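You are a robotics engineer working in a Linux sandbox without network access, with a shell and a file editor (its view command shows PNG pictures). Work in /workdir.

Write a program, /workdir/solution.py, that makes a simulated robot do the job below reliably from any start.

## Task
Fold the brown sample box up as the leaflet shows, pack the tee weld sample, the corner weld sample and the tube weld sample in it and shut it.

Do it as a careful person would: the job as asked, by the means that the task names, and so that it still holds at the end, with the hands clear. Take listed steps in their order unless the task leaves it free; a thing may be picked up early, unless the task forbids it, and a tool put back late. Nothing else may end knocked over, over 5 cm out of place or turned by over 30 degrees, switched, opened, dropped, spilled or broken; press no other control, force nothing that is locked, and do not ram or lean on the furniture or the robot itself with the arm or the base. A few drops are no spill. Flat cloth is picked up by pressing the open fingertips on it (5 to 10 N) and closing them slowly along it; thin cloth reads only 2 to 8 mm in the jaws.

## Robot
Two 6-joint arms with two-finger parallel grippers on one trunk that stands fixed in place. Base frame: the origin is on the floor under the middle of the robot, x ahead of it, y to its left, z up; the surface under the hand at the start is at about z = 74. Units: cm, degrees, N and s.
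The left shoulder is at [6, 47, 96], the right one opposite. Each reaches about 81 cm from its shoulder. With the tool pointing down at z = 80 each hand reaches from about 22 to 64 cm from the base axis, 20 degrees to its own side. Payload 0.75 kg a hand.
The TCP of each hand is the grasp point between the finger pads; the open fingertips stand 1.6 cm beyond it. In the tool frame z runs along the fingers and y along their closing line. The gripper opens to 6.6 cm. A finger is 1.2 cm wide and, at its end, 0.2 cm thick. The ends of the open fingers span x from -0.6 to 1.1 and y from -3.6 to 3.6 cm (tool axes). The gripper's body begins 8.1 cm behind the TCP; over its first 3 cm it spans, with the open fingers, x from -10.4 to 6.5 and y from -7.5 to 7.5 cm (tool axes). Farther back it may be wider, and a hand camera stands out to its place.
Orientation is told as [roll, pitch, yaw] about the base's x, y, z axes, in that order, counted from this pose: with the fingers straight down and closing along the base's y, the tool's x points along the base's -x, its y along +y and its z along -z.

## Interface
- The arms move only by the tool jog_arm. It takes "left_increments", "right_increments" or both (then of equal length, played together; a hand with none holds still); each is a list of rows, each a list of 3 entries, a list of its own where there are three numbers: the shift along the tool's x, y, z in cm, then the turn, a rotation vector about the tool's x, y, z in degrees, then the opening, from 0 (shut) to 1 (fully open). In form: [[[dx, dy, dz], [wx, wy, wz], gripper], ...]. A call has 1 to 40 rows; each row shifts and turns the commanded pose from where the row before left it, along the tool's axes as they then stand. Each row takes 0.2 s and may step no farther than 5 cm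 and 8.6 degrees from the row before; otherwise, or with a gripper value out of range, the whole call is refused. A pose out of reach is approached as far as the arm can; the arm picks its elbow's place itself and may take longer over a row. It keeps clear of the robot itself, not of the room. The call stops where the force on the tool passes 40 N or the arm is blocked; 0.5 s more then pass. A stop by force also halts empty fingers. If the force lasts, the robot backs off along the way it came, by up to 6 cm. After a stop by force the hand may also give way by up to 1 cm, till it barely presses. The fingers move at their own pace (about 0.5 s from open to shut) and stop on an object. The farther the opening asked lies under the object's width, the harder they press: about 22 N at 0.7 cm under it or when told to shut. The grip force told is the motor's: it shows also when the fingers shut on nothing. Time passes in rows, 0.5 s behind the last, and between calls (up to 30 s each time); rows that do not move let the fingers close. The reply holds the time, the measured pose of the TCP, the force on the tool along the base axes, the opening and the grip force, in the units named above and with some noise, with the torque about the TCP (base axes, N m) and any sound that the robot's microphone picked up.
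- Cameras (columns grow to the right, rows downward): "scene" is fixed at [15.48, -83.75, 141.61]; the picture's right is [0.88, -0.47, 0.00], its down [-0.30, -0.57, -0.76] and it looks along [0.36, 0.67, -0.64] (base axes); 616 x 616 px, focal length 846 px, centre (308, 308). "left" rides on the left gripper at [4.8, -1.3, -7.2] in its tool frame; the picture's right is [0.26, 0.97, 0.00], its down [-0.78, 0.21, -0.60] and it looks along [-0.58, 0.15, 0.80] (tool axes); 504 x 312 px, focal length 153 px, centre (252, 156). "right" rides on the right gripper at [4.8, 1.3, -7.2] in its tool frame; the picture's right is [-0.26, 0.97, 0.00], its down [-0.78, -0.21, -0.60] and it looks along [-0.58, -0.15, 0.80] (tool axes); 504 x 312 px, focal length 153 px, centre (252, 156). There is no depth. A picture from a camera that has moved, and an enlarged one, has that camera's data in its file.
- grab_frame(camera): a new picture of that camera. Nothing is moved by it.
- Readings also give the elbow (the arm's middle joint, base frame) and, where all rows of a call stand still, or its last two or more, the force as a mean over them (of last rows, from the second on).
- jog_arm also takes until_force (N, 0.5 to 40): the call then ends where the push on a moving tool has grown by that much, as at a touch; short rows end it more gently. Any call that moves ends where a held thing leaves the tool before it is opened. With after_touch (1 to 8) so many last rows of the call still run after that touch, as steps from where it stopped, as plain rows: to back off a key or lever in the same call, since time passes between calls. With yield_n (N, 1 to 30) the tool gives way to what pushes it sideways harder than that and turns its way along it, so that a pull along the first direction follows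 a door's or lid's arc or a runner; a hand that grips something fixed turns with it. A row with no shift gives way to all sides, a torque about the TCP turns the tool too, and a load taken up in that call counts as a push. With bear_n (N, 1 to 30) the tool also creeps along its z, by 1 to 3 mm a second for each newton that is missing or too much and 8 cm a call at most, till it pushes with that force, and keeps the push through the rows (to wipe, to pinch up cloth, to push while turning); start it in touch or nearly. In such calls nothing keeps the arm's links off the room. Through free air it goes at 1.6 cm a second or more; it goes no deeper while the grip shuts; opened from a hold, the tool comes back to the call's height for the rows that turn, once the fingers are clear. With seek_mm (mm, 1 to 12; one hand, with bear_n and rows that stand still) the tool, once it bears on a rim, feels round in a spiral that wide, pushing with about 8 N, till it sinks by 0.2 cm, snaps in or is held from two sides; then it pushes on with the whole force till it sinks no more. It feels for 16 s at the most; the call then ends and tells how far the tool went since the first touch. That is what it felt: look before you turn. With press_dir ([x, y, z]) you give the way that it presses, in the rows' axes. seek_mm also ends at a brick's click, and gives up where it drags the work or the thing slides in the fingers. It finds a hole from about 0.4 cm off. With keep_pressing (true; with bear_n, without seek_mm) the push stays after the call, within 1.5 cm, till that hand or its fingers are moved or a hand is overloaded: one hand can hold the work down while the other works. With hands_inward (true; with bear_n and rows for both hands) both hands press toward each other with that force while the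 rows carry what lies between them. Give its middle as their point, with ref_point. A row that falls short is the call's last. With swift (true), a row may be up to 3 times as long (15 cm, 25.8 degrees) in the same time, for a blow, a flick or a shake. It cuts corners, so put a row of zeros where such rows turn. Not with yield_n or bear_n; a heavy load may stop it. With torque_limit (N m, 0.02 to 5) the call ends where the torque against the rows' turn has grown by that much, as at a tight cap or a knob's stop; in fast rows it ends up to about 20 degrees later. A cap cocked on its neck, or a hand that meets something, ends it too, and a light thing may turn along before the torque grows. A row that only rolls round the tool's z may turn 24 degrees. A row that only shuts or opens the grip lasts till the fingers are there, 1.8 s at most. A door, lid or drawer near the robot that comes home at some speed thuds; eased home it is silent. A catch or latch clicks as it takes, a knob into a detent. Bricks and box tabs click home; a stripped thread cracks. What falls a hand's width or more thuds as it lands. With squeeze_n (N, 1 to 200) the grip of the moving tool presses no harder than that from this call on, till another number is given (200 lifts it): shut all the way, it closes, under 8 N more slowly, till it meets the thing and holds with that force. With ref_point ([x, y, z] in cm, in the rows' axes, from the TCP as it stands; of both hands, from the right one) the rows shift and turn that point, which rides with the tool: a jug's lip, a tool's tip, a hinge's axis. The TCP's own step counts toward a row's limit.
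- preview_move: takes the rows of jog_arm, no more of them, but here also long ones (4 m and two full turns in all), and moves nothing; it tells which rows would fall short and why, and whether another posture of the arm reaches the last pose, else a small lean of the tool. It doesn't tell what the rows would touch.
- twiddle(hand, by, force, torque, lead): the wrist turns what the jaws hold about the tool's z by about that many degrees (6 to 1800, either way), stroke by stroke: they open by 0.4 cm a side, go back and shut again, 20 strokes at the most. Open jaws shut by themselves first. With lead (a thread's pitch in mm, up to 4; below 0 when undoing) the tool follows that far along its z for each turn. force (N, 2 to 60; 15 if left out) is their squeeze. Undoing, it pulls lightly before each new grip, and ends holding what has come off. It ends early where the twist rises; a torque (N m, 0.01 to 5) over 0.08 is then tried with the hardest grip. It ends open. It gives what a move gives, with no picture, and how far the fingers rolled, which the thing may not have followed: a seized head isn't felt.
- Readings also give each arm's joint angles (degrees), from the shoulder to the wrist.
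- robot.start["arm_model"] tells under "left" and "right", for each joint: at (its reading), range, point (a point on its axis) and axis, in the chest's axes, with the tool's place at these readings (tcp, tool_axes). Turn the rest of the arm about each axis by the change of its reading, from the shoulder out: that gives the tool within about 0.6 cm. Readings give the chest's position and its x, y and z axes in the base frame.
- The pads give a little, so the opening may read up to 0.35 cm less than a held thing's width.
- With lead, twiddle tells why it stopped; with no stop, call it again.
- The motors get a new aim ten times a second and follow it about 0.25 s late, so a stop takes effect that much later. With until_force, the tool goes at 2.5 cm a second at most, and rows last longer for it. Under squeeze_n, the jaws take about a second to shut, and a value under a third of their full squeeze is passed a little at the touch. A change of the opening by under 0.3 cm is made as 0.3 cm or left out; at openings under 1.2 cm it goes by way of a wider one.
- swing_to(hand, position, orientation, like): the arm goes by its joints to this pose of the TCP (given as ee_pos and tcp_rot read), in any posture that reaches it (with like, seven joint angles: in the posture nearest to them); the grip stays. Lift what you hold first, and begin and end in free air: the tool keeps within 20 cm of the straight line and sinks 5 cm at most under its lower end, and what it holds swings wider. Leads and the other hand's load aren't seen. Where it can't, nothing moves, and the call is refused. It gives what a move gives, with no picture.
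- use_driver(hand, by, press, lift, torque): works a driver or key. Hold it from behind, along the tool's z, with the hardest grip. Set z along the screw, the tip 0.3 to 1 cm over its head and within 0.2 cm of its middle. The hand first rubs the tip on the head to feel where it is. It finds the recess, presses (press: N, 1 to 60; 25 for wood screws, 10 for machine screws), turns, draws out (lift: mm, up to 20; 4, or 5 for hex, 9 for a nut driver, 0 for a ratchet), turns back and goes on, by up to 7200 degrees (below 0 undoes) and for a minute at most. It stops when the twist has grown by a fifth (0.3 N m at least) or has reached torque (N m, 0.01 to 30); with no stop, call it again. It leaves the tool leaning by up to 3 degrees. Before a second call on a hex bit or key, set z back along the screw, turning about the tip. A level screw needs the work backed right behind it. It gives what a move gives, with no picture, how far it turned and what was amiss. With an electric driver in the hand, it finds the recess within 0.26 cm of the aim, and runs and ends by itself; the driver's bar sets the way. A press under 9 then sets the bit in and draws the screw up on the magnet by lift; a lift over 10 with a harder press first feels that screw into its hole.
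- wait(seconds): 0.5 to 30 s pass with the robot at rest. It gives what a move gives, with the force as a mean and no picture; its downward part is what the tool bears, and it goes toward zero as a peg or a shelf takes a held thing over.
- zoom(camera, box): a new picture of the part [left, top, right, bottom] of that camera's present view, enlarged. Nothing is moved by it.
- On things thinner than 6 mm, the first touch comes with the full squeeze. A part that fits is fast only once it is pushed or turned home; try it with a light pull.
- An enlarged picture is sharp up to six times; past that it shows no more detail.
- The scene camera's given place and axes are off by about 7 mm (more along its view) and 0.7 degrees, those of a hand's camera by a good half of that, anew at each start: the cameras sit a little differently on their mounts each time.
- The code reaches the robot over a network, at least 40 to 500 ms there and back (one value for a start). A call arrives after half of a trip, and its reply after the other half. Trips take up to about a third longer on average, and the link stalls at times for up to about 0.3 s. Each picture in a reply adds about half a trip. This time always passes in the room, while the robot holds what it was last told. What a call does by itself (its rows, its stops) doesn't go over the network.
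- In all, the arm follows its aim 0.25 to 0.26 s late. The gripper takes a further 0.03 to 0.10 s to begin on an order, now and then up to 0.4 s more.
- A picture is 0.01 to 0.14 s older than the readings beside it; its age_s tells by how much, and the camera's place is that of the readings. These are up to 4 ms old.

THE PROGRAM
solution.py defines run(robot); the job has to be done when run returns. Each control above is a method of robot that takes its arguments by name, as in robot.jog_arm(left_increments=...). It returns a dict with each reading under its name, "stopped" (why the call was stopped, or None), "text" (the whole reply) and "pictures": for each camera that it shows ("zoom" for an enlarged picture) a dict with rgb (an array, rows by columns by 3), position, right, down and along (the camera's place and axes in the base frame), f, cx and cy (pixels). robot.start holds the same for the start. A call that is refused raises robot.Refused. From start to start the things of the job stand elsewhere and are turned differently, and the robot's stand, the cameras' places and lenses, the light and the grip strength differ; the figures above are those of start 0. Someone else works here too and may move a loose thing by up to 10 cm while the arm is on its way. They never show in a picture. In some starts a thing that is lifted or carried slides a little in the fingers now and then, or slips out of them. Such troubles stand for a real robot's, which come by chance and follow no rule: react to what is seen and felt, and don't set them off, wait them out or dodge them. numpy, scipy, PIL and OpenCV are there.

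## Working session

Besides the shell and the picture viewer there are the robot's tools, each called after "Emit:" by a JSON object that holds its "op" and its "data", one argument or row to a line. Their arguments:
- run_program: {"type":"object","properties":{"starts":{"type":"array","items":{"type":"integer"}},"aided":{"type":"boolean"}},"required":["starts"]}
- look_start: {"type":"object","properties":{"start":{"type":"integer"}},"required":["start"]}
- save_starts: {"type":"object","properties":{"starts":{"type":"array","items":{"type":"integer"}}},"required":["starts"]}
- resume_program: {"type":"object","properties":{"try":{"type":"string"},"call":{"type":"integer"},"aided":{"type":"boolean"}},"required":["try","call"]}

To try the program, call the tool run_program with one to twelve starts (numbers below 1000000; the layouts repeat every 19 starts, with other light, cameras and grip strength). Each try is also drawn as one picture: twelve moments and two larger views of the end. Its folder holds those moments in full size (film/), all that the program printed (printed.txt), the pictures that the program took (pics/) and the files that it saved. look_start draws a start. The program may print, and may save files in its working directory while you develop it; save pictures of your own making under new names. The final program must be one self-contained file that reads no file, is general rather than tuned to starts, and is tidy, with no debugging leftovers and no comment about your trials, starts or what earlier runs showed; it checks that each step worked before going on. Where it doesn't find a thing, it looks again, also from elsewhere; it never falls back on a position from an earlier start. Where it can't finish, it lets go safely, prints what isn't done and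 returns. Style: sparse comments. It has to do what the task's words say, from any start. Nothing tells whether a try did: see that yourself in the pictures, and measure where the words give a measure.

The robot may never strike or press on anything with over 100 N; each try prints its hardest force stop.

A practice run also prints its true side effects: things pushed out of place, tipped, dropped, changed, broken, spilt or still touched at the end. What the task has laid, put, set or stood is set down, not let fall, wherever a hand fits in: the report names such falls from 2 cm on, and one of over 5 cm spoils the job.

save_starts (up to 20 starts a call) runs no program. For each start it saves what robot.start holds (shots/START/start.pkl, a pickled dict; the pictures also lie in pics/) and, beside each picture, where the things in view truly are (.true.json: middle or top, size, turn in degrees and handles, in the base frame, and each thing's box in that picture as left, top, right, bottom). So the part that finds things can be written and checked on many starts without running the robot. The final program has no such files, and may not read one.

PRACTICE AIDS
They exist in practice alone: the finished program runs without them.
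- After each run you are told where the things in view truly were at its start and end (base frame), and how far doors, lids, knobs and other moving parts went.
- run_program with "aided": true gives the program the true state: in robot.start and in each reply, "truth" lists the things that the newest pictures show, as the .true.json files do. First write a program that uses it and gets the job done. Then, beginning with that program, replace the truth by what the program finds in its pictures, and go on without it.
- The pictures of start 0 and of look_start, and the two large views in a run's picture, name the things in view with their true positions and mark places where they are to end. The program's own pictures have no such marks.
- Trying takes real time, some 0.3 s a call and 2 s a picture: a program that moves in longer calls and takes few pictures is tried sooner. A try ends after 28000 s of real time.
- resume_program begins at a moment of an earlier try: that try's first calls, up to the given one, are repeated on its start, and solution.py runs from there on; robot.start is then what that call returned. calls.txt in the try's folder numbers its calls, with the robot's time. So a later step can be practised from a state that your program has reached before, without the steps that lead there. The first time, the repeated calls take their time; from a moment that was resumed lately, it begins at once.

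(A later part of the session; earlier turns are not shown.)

```bash
cd /workdir && ls && wc -l src/*.py dev/*.py
```

```text
__pycache__
dev
pics
runs
shots
solution.py
src
start0
    66 src/a_math.py
   209 src/b_arm.py
    94 src/c_box.py
   231 src/d_sight.py
   181 src/e_job.py
   292 src/f_fold.py
    21 dev/base.py
    12 dev/blank.py
    59 dev/dbg.py
    28 dev/e1.py
    18 dev/e10.py
    36 dev/e11.py
    13 dev/e2.py
    24 dev/e3.py
    23 dev/e4.py
    19 dev/e5.py
    15 dev/e6.py
    27 dev/e7.py
    19 dev/e8.py
    20 dev/e9.py
     9 dev/f1.py
    21 dev/f2.py
    11 dev/f3.py
    18 dev/f4.py
    11 dev/f5.py
    25 dev/fake.py
    15 dev/geom.py
    32 dev/kin.py
    21 dev/lib.py
    68 dev/lib0.py
    13 dev/mont.py
    20 dev/outl.py
    43 dev/pnp.py
    26 dev/rect.py
     8 dev/t1.py
    17 dev/t10.py
    11 dev/t11.py
    22 dev/t2.py
    13 dev/t3.py
    23 dev/t4.py
    11 dev/t5.py
    37 dev/t6.py
     8 dev/t7.py
    19 dev/t8.py
    17 dev/t9.py
    15 dev/top.py
    16 dev/u1.py
    14 dev/u2.py
     8 dev/u3.py
     7 dev/u4.py
    12 dev/u5.py
    14 dev/u6.py
    13 dev/u7.py
  2025 total
```

```bash
cd /workdir && cat src/a_math.py src/b_arm.py src/c_box.py
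```

```text
from itertools import product

import numpy as np
import cv2
from scipy.ndimage import distance_transform_edt, map_coordinates
from scipy.optimize import least_squares
from scipy.spatial.transform import Rotation

HANDS = ('left', 'right')
UP = np.array([0., 0., 1.])


def vec(*a):
    return np.array(a, float)


def unit(v):
    v = np.asarray(v, float)
    return v / np.linalg.norm(v)


def sin(deg):
    return np.sin(np.radians(deg))


def cos(deg):
    return np.cos(np.radians(deg))


def turn(deg):
    return cv2.Rodrigues(np.radians(np.asarray(deg, float)))[0]


def turn_of(R):
    return np.degrees(Rotation.from_matrix(R).as_rotvec())


def wrap(deg):
    return (deg + 180) % 360 - 180


def rx(deg):
    c, s = cos(deg), sin(deg)
    return np.array([[1, 0, 0], [0, c, -s], [0, s, c]])


def ry(deg):
    c, s = cos(deg), sin(deg)
    return np.array([[c, 0, s], [0, 1, 0], [-s, 0, c]])


def rz(deg):
    c, s = cos(deg), sin(deg)
    return np.array([[c, -s, 0], [s, c, 0], [0, 0, 1]])


def axes(z, y):
    z = unit(z)
    y = unit(y - z * np.dot(y, z))
    return np.stack([np.cross(y, z), y, z], 1)


class Trouble(Exception):
    pass


# ---------------------------------------------------------------- arms

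DOWN = np.diag([-1., 1., -1.])
UPPER, UPPER_BEND, FORE, WRIST = 30.59, 11.23, 30.0, 19.98
TIP = vec(0.45, 0, 1.61)
SPAN = 6.6
FRICTION = vec(0.26, 0.63, 0.45, 0.15, 0.14, 0.26)
STIFFNESS = vec(43, 265, 227, 10, 37, 10.4)
LIMITS = np.array([[-170, 170], [-100, 68], [5, 174], [-170, 170], [5, 123], [-171, 171]])
HAND_BALLS = np.array([(-0.45, 0, -11.7, 3.8), (-0.45, 4.8, -11.7, 3.3), (-0.45, -4.8, -11.7, 3.3), (4.5, 0, -9.4, 2.0),
                       (-8.7, 0, -13.2, 3.2), (-4.5, 0, -15, 2.5), (-0.45, 0, -17, 3.6), (-0.45, 0, -21.6, 3.6)])
FINGER_BALLS = np.array([(0, 0, -1.2, 0.8), (0, 0.2, -3.2, 1.5), (-0.2, 0.6, -6.2, 2.5)])


class Arm:
    """Kinematics and state of one arm. Poses are those of the middle of the fingertips."""

    def __init__(self, name, reading):
        self.name = name
        self.side = 1 if name == 'left' else -1
        self.shoulder = np.add(reading['chest position'], reading['arm_model'][name]['point'][1])
        self.offset, self.mount = np.zeros(6), np.zeros(6)
        self.sag = np.zeros(6)
        self.heading = np.zeros(6)
        self.read(reading)
        picture, (p, R) = reading['pictures'][name], self.told
        self.camera = ((picture['position'] - p) @ R - TIP, R.T @ np.stack([picture[k] for k in ('right', 'down', 'along')], 1))
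        self.cmd = self.told
        self.grip = min(1., self.gap / SPAN)
        self.goal = self.pose()
        self.push = np.zeros(3)
        self.bend = np.zeros(6)

    def read(self, r):
        a, s = r[self.name + '_joint angles'], -self.side
        rough = vec(s * a[0], a[1], a[3], s * a[4], a[5], s * a[6])
        R = Rotation.from_euler('xyz', r[self.name + '_tcp_rot'], degrees=True).as_matrix() @ DOWN
        self.told = (vec(*r[self.name + '_ee_pos']), R)
        fine = self.ik(self.told[0] + R @ TIP, R, rough)
        self.q = fine if fine is not None and np.abs(fine - rough).max() < 0.4 else rough
        self.gap = r[self.name + '_finger_gap']
        self.force = vec(*r[self.name + '_wrist_force'])

    def chain(self, q):
        A = rz(q[0])
        elbow = self.shoulder + A @ ry(q[1] + UPPER_BEND)[:, 2] * UPPER
        F = A @ ry(q[1] + q[2] - 90)
        return elbow, elbow + F[:, 0] * FORE, F @ rx(q[3]) @ ry(q[4]) @ rx(q[5]) @ ry(90)

    def fk(self, q):
        _, wrist, R = self.chain(q)
        return wrist + R @ (TIP + [0, 0, WRIST]), R

    def ik(self, p, R, near):
        d = p - R @ (TIP + [0, 0, WRIST]) - self.shoulder
        r, far = np.hypot(d[0], d[1]), np.linalg.norm(d)
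        if not 8 < far < UPPER + FORE - 0.1:
            return None
        waist = np.degrees(np.arctan2(d[1], d[0]))
        upper = np.degrees(np.arctan2(r, d[2]) - np.arccos((UPPER**2 + far**2 - FORE**2) / (2 * UPPER * far)))
        bend = 180 - np.degrees(np.arccos((UPPER**2 + FORE**2 - far**2) / (2 * UPPER * FORE)))
        M = (rz(waist) @ ry(upper + bend - 90)).T @ R @ ry(-90)
        options = []
        for s in (1, -1):
            w = np.degrees([np.arctan2(s * M[1, 0], -s * M[2, 0]), s * np.arccos(np.clip(M[0, 0], -1, 1)),
                            np.arctan2(s * M[0, 1], s * M[0, 2])])
            options.append(np.r_[waist, upper - UPPER_BEND, bend + UPPER_BEND, near[3:] + wrap(w - near[3:])])
        return min(options, key=lambda q: np.abs(q - near).sum())

    def solve(self, p, R):
        """The joint angles for a pose with the wrist bent the usual way, or None."""
        q = self.ik(p, R, vec(0, 0, 0, 0, 400, 0))
        if q is not None:
            q = wrap(q)
            if q[4] < 0:
                q[3:] = wrap(q[3] + 180), -q[4], wrap(q[5] + 180)
        return q

    def ease(self, q):
        """How many degrees a posture stays away from the joints' ends and from a stretched arm or wrist."""
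        return -99 if q is None else min((q - LIMITS[:, 0]).min(), (LIMITS[:, 1] - q).min(), q[2] - 25, q[4] - 12)

    def balls(self, q, grip):
        elbow, wrist, R = self.chain(q)
        half = FINGER_BALLS + [0, grip * SPAN / 2, 0, 0]
        hand = np.r_[half, half * [1, -1, 1, 1], HAND_BALLS]
        hand[:, :3] = wrist + (hand[:, :3] + TIP + [0, 0, WRIST]) @ R.T
        return np.r_[hand, [(*(wrist + (elbow - wrist) * t), 4.5) for t in (0.25, 0.5, 0.75, 1)]]

    def pose(self):
        return self.fk(self.q + self.offset)

    def give(self, q, push):
        """How far the joints yield when the fingertips push with this force."""
        p = self.fk(q)[0]
        J = np.array([self.fk(q + 0.01 * e)[0] - p for e in np.eye(6)]) / np.radians(0.01) / 100
        return np.degrees(J @ push / STIFFNESS)

    def spring(self, push):
        """How far this push would move the fingertips if nothing stood against it."""
        q = self.q + self.offset
        return (self.fk(q + 0.1 * self.give(q, push))[0] - self.fk(q)[0]) * 10

    def rows(self, path):
        """Rows that lead through the poses, with joint friction and sag made up for."""
        q, out = self.q, []
        for p, R, grip, push in path:
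            want = self.ik(p, R, q + self.offset)
            if want is None:
                raise Trouble('the %s hand cannot reach %s' % (self.name, np.round(p)))
            bend = self.give(want, push) if push.any() else np.zeros(6)
            want = want - self.offset
            drive = want - q + (bend - self.bend) * (np.abs(want - q) < 0.03)
            self.heading = np.clip(self.heading + drive / 0.06, -1, 1)
            q, self.bend, self.push = want, bend, push
            P, Q = self.fk(q + bend + self.sag + FRICTION * self.heading)
            P = P - Q @ TIP
            out.append([(self.cmd[1].T @ (P - self.cmd[0])).tolist(), turn_of(self.cmd[1].T @ Q).tolist(), float(grip)])
            self.cmd, self.goal, self.grip = (P, Q), (p, R), grip
        return out

    def resume(self):
        self.cmd, self.goal, self.heading = self.told, self.pose(), np.zeros(6)
        self.push, self.bend = np.zeros(3), np.zeros(6)

    def lag(self):
        q = self.ik(self.cmd[0] + self.cmd[1] @ TIP, self.cmd[1], self.q)
        return np.zeros(6) if q is None else q - self.q

    def learn_sag(self, before):
        moved = (np.abs(self.q - before) > 1.0) & (np.abs(self.heading) > 0.99)
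        self.sag += 0.4 * moved * np.clip(self.lag() - FRICTION * self.heading - self.sag, -1.5, 1.5)


class Rig:
    def __init__(self, robot):
        self.robot = robot
        self.arms = {h: Arm(h, robot.start) for h in HANDS}
        self.reply = robot.start

    def __getitem__(self, hand):
        return self.arms[hand]

    def take(self, reply):
        self.reply = reply
        for arm in self.arms.values():
            arm.read(reply)

    def move(self, ways, step=1.5, spin=6., free=False, rest=0, **options):
        """Moves the hands together through their waypoints (p, R, opening, push); None keeps a value."""
        last = {h: (*self[h].goal, self[h].grip, self[h].push) for h in ways}
        paths = {h: [] for h in ways}
        for k in range(max(map(len, ways.values()))):
            ends, n = {}, 1
            for h, way in ways.items():
                point = tuple(way[k]) if k < len(way) else ()
                ends[h] = [old if new is None else new for old, new in zip(last[h], (point + (None,) * 4))]
                n = max(n, int(np.ceil(max(np.linalg.norm(ends[h][0] - last[h][0]) / step,
                                           np.linalg.norm(turn_of(last[h][1].T @ ends[h][1])) / spin,
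                                           np.linalg.norm(ends[h][3] - last[h][3]) / 3))))
            for h, (P, Q, G, F) in ends.items():
                p, R, g, f = last[h]
                w = turn_of(R.T @ Q)
                paths[h] += [(p + (P - p) * t, R @ turn(w * t), g + (G - g) * t, f + (F - f) * t)
                             for t in np.arange(1, n + 1) / n]
                last[h] = (P, Q, G, F)
        return self.play({h: path + path[-1:] * rest for h, path in paths.items()}, free, **options)

    def play(self, paths, free=False, **options):
        for i in range(0, max(map(len, paths.values())), 40):
            before = {h: self[h].q for h in paths}
            rows = {h + '_increments': self[h].rows(path[i:i + 40]) for h, path in paths.items()}
            self.take(self.robot.jog_arm(**rows, **options))
            if self.reply['stopped']:
                note('stopped:', self.reply['stopped'])
                for arm in self.arms.values():
                    arm.resume()
                raise Trouble('a hand was stopped')
            if free:
                for h in paths:
                    self[h].learn_sag(before[h])
        return True

    def swing(self, hand, p, R):
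        arm = self[hand]
        q = arm.ik(p, R, arm.q + arm.offset)
        if q is None:
            raise Trouble('the %s hand cannot reach %s' % (hand, np.round(p)))
        P, Q = arm.fk(q - arm.offset)
        P, s = P - Q @ TIP, -arm.side
        rpy = Rotation.from_matrix(Q @ DOWN.T).as_euler('xyz', degrees=True)
        self.take(self.robot.swing_to(hand=hand, position=P.tolist(), orientation=rpy.tolist(),
                                      like=[s * q[0], q[1], 0., q[2], s * q[3], q[4], s * q[5]]))
        arm.resume()
        if not self.reply['stopped']:
            arm.cmd, arm.goal = (P, Q), (p, R)

    def settle(self, hands, within=0.12):
        for _ in range(3):
            off = [h for h in hands if np.linalg.norm(self[h].pose()[0] - self[h].goal[0]) > within]
            if not off:
                break
            for h in off:
                arm = self[h]
                miss = arm.ik(*arm.goal, arm.q + arm.offset) - arm.offset - arm.q
                arm.sag += 0.5 * np.clip(miss, -0.6, 0.6) * (miss * arm.heading > 0)
            self.move({h: [()] for h in off})


# ---------------------------------------------------------------- the box

TABLE = 74.0
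HALF_CARD = 0.15
SIDE_X, SIDE_END, EAR_Y, WALL_Y, HEIGHT = 9.15, 13.05, 5.32, 5.65, 3.91
TOP_Y, INNER_Y, INNER_END = 9.56, 10.24, 13.81
WING_X, WING_END, FLAP_Y, FLAP_END = 8.77, 11.83, 19.87, 22.9


def mirrored(half):
    return half + [(-x, y) for x, y in half[::-1]]


def blank_panels():
    """Per panel: parent, direction away from its crease, the crease's distance, outline on the flat blank."""
    panels = {
        'base': (None, None, 0, mirrored([(SIDE_X, -WALL_Y), (SIDE_X, WALL_Y)])),
        'front': ('base', (0, -1), WALL_Y, mirrored([(9.27, -TOP_Y), (9.27, -6.18), (SIDE_X, -WALL_Y)])),
        'top': ('front', (0, -1), TOP_Y, mirrored([(8.85, -INNER_Y), (8.85, -TOP_Y)])),
        'inner': ('top', (0, -1), INNER_Y, mirrored([(8.56, -INNER_END), (8.85, -INNER_Y)])),
        'back': ('base', (0, 1), WALL_Y, mirrored([(SIDE_X, WALL_Y), (SIDE_X, TOP_Y)])),
        'lid': ('back', (0, 1), TOP_Y, mirrored([(WING_X, TOP_Y), (WING_X, FLAP_Y)])),
        'flap': ('lid', (0, 1), FLAP_Y, mirrored([(8.2, FLAP_Y), (7.08, FLAP_END)]))}
    for s in (1, -1):
        for name, parent, away, crease, outline in (
                ('side', 'base', (s, 0), SIDE_X, [(SIDE_X, -5.33), (SIDE_END, -5.33), (SIDE_END, 5.33), (SIDE_X, 5.33)]),
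                ('front ear', ('side', s), (0, -1), EAR_Y,
                 [(9.47, -10.27), (11.82, -10.27), (12.85, -8.28), (12.85, -EAR_Y), (9.47, -EAR_Y)]),
                ('back ear', ('side', s), (0, 1), EAR_Y, [(9.48, EAR_Y), (12.85, EAR_Y), (12.85, 7.95), (11.87, 9.9), (9.48, 9.9)]),
                ('tab', 'inner', None, 0, [(3.46, -14.11), (6.57, -14.11), (6.75, -INNER_END), (3.29, -INNER_END)]),
                ('wing', 'lid', (s, 0), WING_X, [(WING_X, 10.15), (9.35, 10.3), (9.97, 10.71), (10.61, 11.42), (11.23, 12.32),
                                                 (WING_END, 13.56), (WING_END, 17.94), (WING_X, 19.13)])):
            panels[name, s] = (parent, away, crease, [(s * x, y) for x, y in outline][::s])
    return panels


class Panel:
    def __init__(self, parent, away, crease, outline):
        self.parent, self.away = parent, away and vec(*away, 0)
        self.pivot = away and self.away * crease + UP * HALF_CARD
        self.corners = np.c_[outline, np.full(len(outline), HALF_CARD)]
        sides = np.roll(self.corners, -1, 0) - self.corners
        self.normals = np.array([unit(np.cross(d, UP)) for d in sides])
        counts = (np.linalg.norm(sides, axis=1) / 0.4).astype(int)
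        self.rim = np.array([a + d * (i + 0.5) / n for a, d, n in zip(self.corners, sides, counts) for i in range(n)])
        self.rim_normals = np.repeat(self.normals, counts, 0)

    def holds(self, points):
        return (points @ self.normals.T < (self.corners * self.normals).sum(1)).all(-1)


PANELS = {name: Panel(*data) for name, data in blank_panels().items()}
CREASES = [name for name, panel in PANELS.items() if panel.away is not None]


class Box:
    """Place (x, y, yaw) and crease angles. Its own axes: X along the long side, Y towards the lid."""

    def __init__(self, place, angles=()):
        self.place = np.array(place, float)
        self.angles = {**dict.fromkeys(CREASES, 0.), **dict(angles)}
        self.origin, self.axes = vec(*self.place[:2], TABLE), rz(self.place[2])

    def bent(self, angles):
        return Box(self.place, {**self.angles, **angles})

    def world(self, p):
        return self.origin + np.asarray(p, float) @ self.axes.T

    def local(self, p):
        return (np.asarray(p, float) - self.origin) @ self.axes

    def frames(self):
        frames = {None: (self.axes, self.origin)}
        for name, panel in PANELS.items():
            R, t = frames[panel.parent]
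            if self.angles.get(name):
                Q = turn(np.cross(panel.away, UP) * self.angles[name])
                R, t = R @ Q, t + R @ (panel.pivot - Q @ panel.pivot)
            frames[name] = (R, t)
        del frames[None]
        return frames


def card_depth(frames, eye, rays):
    """How far along each ray the nearest panel lies."""
    depth = np.full(len(rays), np.inf)
    for name, (R, t) in frames.items():
        o, d = (eye - t) @ R, rays @ R
        far = (HALF_CARD - o[2]) / np.where(np.abs(d[:, 2]) < 1e-6, 1e-6, d[:, 2])
        depth = np.where((far > 0) & (far < depth) & PANELS[name].holds(o + d * far[:, None]), far, depth)
    return depth
```

```bash
cd /workdir && cat src/f_fold.py
```

```text
# ---------------------------------------------------------------- folding

NO_PUSH = (0, 0, 0)


def bearing(deg):
    return vec(cos(deg), sin(deg), 0)


def lowest(R):
    """How far a corner of the shut fingertips hangs below their middle."""
    return 0.5 * abs(R[2, 0]) + 0.2 * abs(R[2, 1])


def resistance(length, angle, radius):
    """The force, at this radius, that bends a fresh crease of this length to the angle."""
    return 0.0165 * length * min(angle, 9 + 0.4 * angle) / radius


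class Plane:
    """The upright plane across a crease: u runs outward from the crease, z up."""

    def __init__(self, origin, outward, flip, tilt):
        self.origin, self.outward, self.out, self.flip, self.tilt = vec(*origin, 0), outward, bearing(outward), flip, tilt
        self.floor = 0.11 + 0.5 * abs(sin(tilt))

    def vector(self, u, z):
        return self.out * u + UP * z

    def finger(self, u, z, lean, gap, push=(0, 0), outer=True):
        """The waypoint that puts the outer (or inner) fingertip at (u, z), the jaws closing in this plane."""
        R = tool(self.outward + 90 * self.flip, lean, self.outward) @ ry(self.tilt * self.flip)
        p = self.origin + self.vector(u, z) + self.vector(-cos(lean), sin(lean)) * gap / 2 * (1 if outer else -1)
        return p, R, gap / SPAN, self.vector(*push)

    def outer(self, box, arm):
        """Where the outer fingertip is, as (u, z)."""
        p, R = arm.pose()
        tips = box.local([p + R[:, 1] * arm.gap / 2, p - R[:, 1] * arm.gap / 2]) - self.origin
        return vec(*max((tip @ self.out, tip[2]) for tip in tips))

    def on_arc(self, radius, angle, lean, gap, inward, onward, shift=0., above=0.):
        c, s = cos(angle), sin(angle)
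        return self.finger(shift + radius * c + above * s, self.floor + radius * s - above * c, lean, gap,
                           (-inward * c - onward * s, -inward * s + onward * c))


class Folder(Bench):
    holding = None

    def postures(self, hand, way):
        """Balls of an arm along a way in the box's axes, and the margin that the arm has there."""
        arm, balls, margin = self.rig[hand], [], 9
        for p, R, grip, *_ in way:
            q = arm.solve(self.box.world(p), self.box.axes @ R)
            if arm.ease(q) < 0:
                return None, -9
            balls.append(arm.balls(q, grip))
            margin = min(margin, arm.ease(q) / 4, self.room(balls[-1]))
        return np.concatenate(balls), margin

    def holds(self, hand, spots, away):
        card = self.card_balls()
        card = card[card[:, 2] > TABLE + 1]
        for spot, lean, towards, facing in product(spots, (12, 26, 40), range(-90, 91, 30), range(0, 360, 45)):
            R = tool(away + towards + facing, lean, away + towards)
            pose = (vec(*spot, 2 * HALF_CARD + lowest(R)), R, 0)
            balls, margin = self.postures(hand, [pose])
            if margin > 0:
                yield pose, balls, min(margin, apart(balls, card) + 1.5 if len(card) else 9), 0.3 * cos(facing) - 0.005 * lean

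    def share(self, ways, spots, away):
        """Chooses the working hand, the best of its ways, and a pose for the other hand to hold the card down."""
        best = (0,)
        for hand in HANDS:
            tried = [(i, *self.postures(hand, way[::max(1, len(way) // 6)] + way[-1:])) for i, (way, _) in enumerate(ways)]
            tried = sorted((t for t in tried if t[2] > 0), key=lambda t: ways[t[0]][1] - min(t[2], 3))[:12]
            holds = list(self.holds(OTHER[hand], spots, away)) if tried else []
            if tried and self.holding and self.holding[0] != hand and any(np.allclose(self.holding[1][0][:2], s) for s in spots):
                holds.append((self.holding[1], *self.postures(OTHER[hand], [self.holding[1]]), 1.))
            for (key, swept, margin), (pose, balls, room, bonus) in product(tried, holds):
                least = min(margin, room, apart(swept, balls), 3)
                if least > 0:
                    best = max(best, (least + bonus - ways[key][1] + 0.1 * min(margin, 6) + 9, hand, key, pose, least), key=lambda b: b[0])
        if len(best) == 1:
            raise Trouble('the hands cannot both get at the box')
        note('share', best[1], best[2], 'margin', best[4], 'hold', best[3][0], -best[3][1][:, 2], best[3][1][:, 0])
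        return best[1:4]

    def let_go(self):
        if self.holding:
            hand, (p, R, _) = self.holding
            self.go(**{hand: [(None, None, None, NO_PUSH), (self.tip(hand) + UP * 1.5,), (p + UP * 6,)]})
            self.holding = None

    def set_up(self, hand, start, hold, loose=()):
        """Brings the worker to its start and the other hand down on the card, after a fresh look."""
        other, (p, R, _) = OTHER[hand], hold
        if self.holding and self.holding[1] is hold:
            try:
                self.hover(**{hand: start})
                return self.relook([hand], loose)
            except Trouble:
                pass
        self.let_go()
        self.hover(**{hand: start, other: (p + UP * 5, R, 0)})
        self.relook(HANDS, loose)
        self.go(**{other: (p + UP,)}, free=True)
        self.go(**{other: [(p,), (None, None, None, (0, 0, -18))]}, step=0.5)
        self.holding = (other, hold)

    def pick_edge(self, hand, plane, reach, angle, force=5.):
        """Lifts a flat panel by friction on its cut edge, so that it stays off the table when let go."""
        arm, gap = self.rig[hand], 0.4
        self.go(**{hand: plane.finger(reach + gap, 1.3, 8, SPAN)}, free=True)
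        self.go(**{hand: plane.finger(reach + gap, -0.7, 8, SPAN)}, step=0.5)
        note('down', plane.outer(self.box, arm))
        rise = arm.spring(-force * self.box.axes @ plane.out)[2]
        way = [plane.finger(reach - 0.2, z - rise, 8, SPAN, (-force, 0)) for z in (-0.7, -0.7, -0.5, -0.3, -0.15, 0, 0.15, 0.35)]
        way += [plane.on_arc(reach - 0.2 - a / 150, a, 8, SPAN, force, 4 / reach) for a in np.linspace(0, angle, 5)[1:]]
        self.go(**{hand: way}, step=0.6)
        miss = reach * sin(angle) - plane.outer(self.box, arm)[1]
        note('lifted', plane.outer(self.box, arm), 'rise', rise, 'soft', arm.spring(-self.box.axes @ plane.out) @ self.box.axes)
        note(angs(tparse(self.robot.grab_frame(camera=hand))))
        self.go(**{hand: [plane.on_arc(reach, 0.7 * angle, 8, SPAN, 1, 0), plane.finger(reach + 0.6, 1.3, 8, SPAN)]}, step=0.8)

    def press_home(self, hand, within=0.12):
        """Leads the hand on till the fingertip has got to its goal."""
        arm = self.rig[hand]
        goal = arm.goal[0]
        for _ in range(4):
            miss = goal - arm.pose()[0]
            note('   miss', self.box.axes.T @ miss)
            if np.linalg.norm(miss) < within:
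                break
            self.rig.move({hand: [(arm.goal[0] + 0.8 * miss,)]}, step=0.5)

    def crease_way(self, plane, reach, length, angle):
        way = [plane.finger(reach + 0.5, plane.floor, 8, SPAN)]
        for a, below, force in ((7, 0.5, 2), (14, 0.7, 3), (22, 0.85, 3), (32, 1, 3), (45, 1.2, 2.8), (60, 1.2, 2.2), (75, 1.1, 2)):
            way.append(plane.finger(reach * cos(a) + 0.15 * sin(a) - 0.14 * below, plane.floor + reach * sin(a) - below, 8, SPAN, (-force, 0)))
        return way + [plane.on_arc(reach - 1, a, 8, SPAN, 0, 0.75 * resistance(length, a, reach - 1), 0, -0.15)
                      for a in np.linspace(90, angle, int(angle - 90) // 10 + 1)]

    def crease(self, name, origin, outward, reach, length, angle, spots, loose=()):
        planes = [Plane(origin, outward, flip, tilt) for flip in (1, -1) for tilt in (0, 10, -10, 20, -20)]
        hand, i, hold = self.share([(self.crease_way(p, reach, length, angle), abs(p.tilt) / 25) for p in planes], spots, outward + 180)
        plane = planes[i]
        self.set_up(hand, plane.finger(reach + 0.5, 5, 8, SPAN)[:3], hold, loose)
        self.pick_edge(hand, plane, reach, 35)
        way = self.crease_way(plane, reach, length, angle)
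        self.go(**{hand: way[0]}, step=0.6)
        note('low', plane.outer(self.box, self.rig[hand]), angs(tparse(self.robot.grab_frame(camera=hand))))
        self.go(**{hand: way[1:]}, step=0.5)
        snap(self, (*origin, 2), 7, 'arc'); where(self)
        self.press_home(hand)
        snap(self, (*origin, 2), 7, 'peak'); where(self)
        self.go(**{hand: [plane.on_arc(reach - 0.5, 90, 8, SPAN, 0, 0), plane.finger(2.5, reach + 0.3, 8, SPAN),
                          plane.finger(2.5, reach + 3, 8, SPAN)]})
        self.box = self.box.bent({name: 0.6 * (angle - 15)})
        self.relook(HANDS, {name: 15})
        snap(self, (*origin, 2), 7, 'rest')

    def side(self, s):
        self.crease(('side', s), (s * SIDE_X, 0), 90 - 90 * s, SIDE_END - SIDE_X, 2 * EAR_Y, 125, [(-3 * s, 0), (-6 * s, 0)])

    def ear_way(self, s, t, flip, tilt, lean, middle, roll):
        """The pad of one finger leads an ear round, while the other finger passes over the side."""
        name, way = ('front ear' if t < 0 else 'back ear', s), []
        for a in range(-15, 130, 18):
            force = resistance(3.4, max(a, 0), 2.8)
            side = self.box.angles['side', s] + 10 * force * cos(a)
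            Q, shift = Box((0, 0, 0), {('side', s): side, name: a}).frames()[name]
            tip = Q @ vec(s * (SIDE_X + 2.6), t * (EAR_Y + 2.8), 0) + shift - UP * TABLE
            towards = np.degrees(np.arctan2(t * sin(middle + roll * (a - 60)), s * cos(middle + roll * (a - 60))))
            p, R, grip, _ = Plane(tip[:2], towards, flip, tilt).finger(0, tip[2], lean, SPAN)
            way.append((p, R, grip, 0.7 * force * Q[:, 2]))
        return way

    def ear(self, s, t):
        kinds = list(product((1, -1), (0, 12, -12), (20, 14), (45, 60, 75), (0.6, 0.3)))
        ways = [(self.ear_way(s, t, *k), abs(k[1]) / 25 + (20 - k[2]) / 12 + abs(k[3] - 55) / 60 + 0.6 - k[4]) for k in kinds]
        hand, i, hold = self.share(ways, [(-3 * s, 0), (-6 * s, 0)], 90 + 90 * s)
        way = ways[i][0]
        note(kinds[i])
        self.set_up(hand, (way[0][0] - way[0][1][:, 2] * 4, *way[0][1:3]), hold)
        self.go(**{hand: way[0]}, free=True)
        self.go(**{hand: way[1:]}, step=0.6)
        snap(self, (s * 9, t * 5, 2), 7, 'arc'); where(self)
        back = [(p, R, grip, NO_PUSH) for p, R, grip, _ in way[-2:-7:-2]]
        self.go(**{hand: back + [(back[-1][0] - back[-1][1][:, 2] * 4,)]}, step=1.2)
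        name = ('front ear' if t < 0 else 'back ear', s)
        self.box = self.box.bent({name: 70})
        self.relook(HANDS, {name: 15, ('side', s): 8})
        snap(self, (s * 9, t * 5, 2), 7, 'rest')

    def right_side(self, s):
        """Pushes a side upright once more, as folding its ears lets it sag."""
        planes = [Plane((s * SIDE_X, 0), 90 - 90 * s, flip, tilt) for flip in (1, -1) for tilt in (0, 10, -10, 20, -20)]
        ways = [[p.finger(3, 6, 8, SPAN), p.finger(3, 2.9, 8, SPAN), p.finger(0.2, 2.9, 8, SPAN, (-1, 0)), p.finger(2, 2.9, 8, SPAN),
                 p.finger(2, 6.5, 8, SPAN)] for p in planes]
        hand, i, hold = self.share([(way, abs(p.tilt) / 25) for way, p in zip(ways, planes)], [(-3 * s, 0), (-6 * s, 0)], 90 + 90 * s)
        self.set_up(hand, ways[i][0][:3], hold)
        self.go(**{hand: ways[i][1:3]}, step=0.7)
        snap(self, (s * 9, 0, 2), 7, 'up'); where(self)
        self.go(**{hand: ways[i][3:]})
        self.box = self.box.bent({('side', s): 72})

    def raise_way(self, plane):
        reach, length = INNER_END - WALL_Y, 2 * SIDE_X
        way = [plane.finger(reach + 0.5, plane.floor, 8, SPAN)]
        for a, below, force in ((5, 0.7, 1.5), (12, 1, 2), (22, 1.2, 2), (32, 1.4, 2), (45, 1.6, 2), (60, 1.8, 1.8), (75, 2, 1.8), (90, 2.2, 2)):
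            way.append(plane.finger(reach * cos(a) + 0.15 * sin(a) - 0.14 * below, plane.floor + reach * sin(a) - below, 8, SPAN, (-force, 0)))
        return way + [plane.finger(-1, 5.9, 8, SPAN, (-2.5, 0))]

    def raise_front(self):
        planes = [Plane((0, -WALL_Y), -90, flip, tilt) for flip in (1, -1) for tilt in (0, 10, -10, 20, -20)]
        hand, i, hold = self.share([(self.raise_way(p), abs(p.tilt) / 25) for p in planes], [(-2, 4), (2, 4)], 90)
        plane, reach = planes[i], INNER_END - WALL_Y
        self.set_up(hand, plane.finger(reach + 0.5, 5, 8, SPAN)[:3], hold)
        self.pick_edge(hand, plane, reach, 35, 4)
        way = self.raise_way(plane)
        self.go(**{hand: way[0]}, step=0.8)
        snap(self, (0, -8, 2), 11, 'low'); where(self)
        self.go(**{hand: way[1:6]}, step=0.6)
        snap(self, (0, -8, 2), 11, 'lift'); where(self)
        self.go(**{hand: way[6:]}, step=0.6)
        snap(self, (0, -8, 2), 11, 'peak'); where(self)
        self.go(**{hand: [plane.finger(3, 6, 8, SPAN), plane.finger(8, 6, 8, SPAN), plane.finger(8, 10, 8, SPAN)]})
        self.box = self.box.bent({'front': 42, 'top': 10, 'inner': 10})
        self.relook(HANDS, {'front': 15, 'top': 8, 'inner': 8})
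        snap(self, (0, -8, 2), 11, 'rest')

    def roll_way(self, plane):
        way = []
        for a in (30, 45, 60, 75):
            edge = 8.1 * vec(cos(a), sin(a))
            way.append(plane.finger(edge[0] - 0.1, edge[1] + 0.15 - 1.4, 35, np.interp(a, (30, 60), (1.5, 3.5)), outer=False))
        for fold, lean, slack in ((0, 35, 3.5), (25, 35, 2.3), (50, 35, 1), (70, 35, 0.4), (90, 29, 0), (110, 20, 0), (130, 12, 0),
                                  (150, 6, 0), (165, 3, -0.1), (180, 0, -0.2)):
            u = -0.68 * sin(fold / 2) - 2.3 * sin(fold) + 0.15 * cos(fold)
            z = 4.06 + 0.68 * cos(fold / 2) + 2.3 * cos(fold) + 0.15 * sin(fold)
            push = resistance(2 * SIDE_X, fold / 2, 2.8) * vec(-cos(fold), -sin(fold))
            way.append(plane.finger(u, z, lean, (0.15 + slack - u) / cos(lean), (min(push[0], 0), push[1]), outer=False))
        return way

    def roll_front(self):
        planes = [Plane((0, -WALL_Y), -90, flip, tilt) for flip in (1, -1) for tilt in (0, 10, -10, 20, -20)]
        hand, i, hold = self.share([(self.roll_way(p), abs(p.tilt) / 25) for p in planes], [(-2, 4), (2, 4)], 90)
        way = self.roll_way(planes[i])
        self.set_up(hand, (way[0][0] + vec(0, -1.5, 5), *way[0][1:3]), hold)
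        self.go(**{hand: [(way[0][0] + vec(0, -1.5, 0),), way[0]]})
        for a, b in ((1, 5), (5, 8), (8, 10), (10, 12), (12, 14)):
            self.go(**{hand: way[a:b]}, step=0.5, spin=4)
            snap(self, (0, -6, 3), 11, b); where(self)
        self.go(**{hand: (None, None, 0, NO_PUSH)}, rest=3)
        snap(self, (0, -6, 3), 11, 'pinch'); where(self)
        self.go(**{hand: [(None, None, 0.5), (way[-1][0] + UP * 6,)]})
        self.box = self.box.bent({k: 90 for k in ('front', 'top', 'inner', ('side', 1), ('side', -1), ('front ear', 1), ('front ear', -1))})
        self.relook(HANDS, {'front': 15})
        snap(self, (0, -6, 3), 11, 'rest')



    def slide(self, target, spots, press=6, rub=2.5):
        """Drags the blank to a place with fingertips pressed on it at spots {hand: (x, y)}."""
        start = self.box
        change = np.r_[target[:2] - start.place[:2], wrap(target[2] - start.place[2])]
        boxes = [Box(start.place + change * t) for t in np.linspace(0, 1, 9)]
        ways = {}
        for h, spot in spots.items():
            arm = self.rig[h]
            R = tool(0, 20, 90 * arm.side + 20 * arm.side)
            points = [box.world((*spot, 2 * HALF_CARD + lowest(R))) for box in boxes]
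            ways[h] = [(p, R, 0, rub * unit(b - a) - press * UP) for p, a, b in zip(points, points[:1] + points, points[1:2] + points[1:])]
        self.travel(**{h: (way[0][0] + UP * 5, *way[0][1:3]) for h, way in ways.items()})
        self.rig.move({h: [(way[0][0] + UP,)] for h, way in ways.items()}, free=True)
        self.rig.move({h: [way[0][:3], (None, None, None, -press * UP)] for h, way in ways.items()}, step=0.5)
        snap(self, tag='down'); where(self)
        self.rig.move(ways, step=0.8)
        snap(self, tag='slid'); where(self)
        for _ in range(3):
            misses = {h: (way[-1][0] - self.rig[h].pose()[0]) * [1, 1, 0] for h, way in ways.items()}
            note(misses)
            if max(map(np.linalg.norm, misses.values())) < 0.5:
                break
            self.rig.move({h: [(self.rig[h].goal[0] + miss,)] for h, miss in misses.items()}, step=0.8)
        self.rig.move({h: [(self.rig[h].pose()[0], None, None, -press * UP), (self.rig[h].pose()[0] + UP, None, None, np.zeros(3)),
                           (self.rig[h].pose()[0] + UP * 6,)] for h in ways})
        self.box = Box(target, start.angles)
        self.relook(HANDS)
        snap(self, tag='up'); note(self.box.place)
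```

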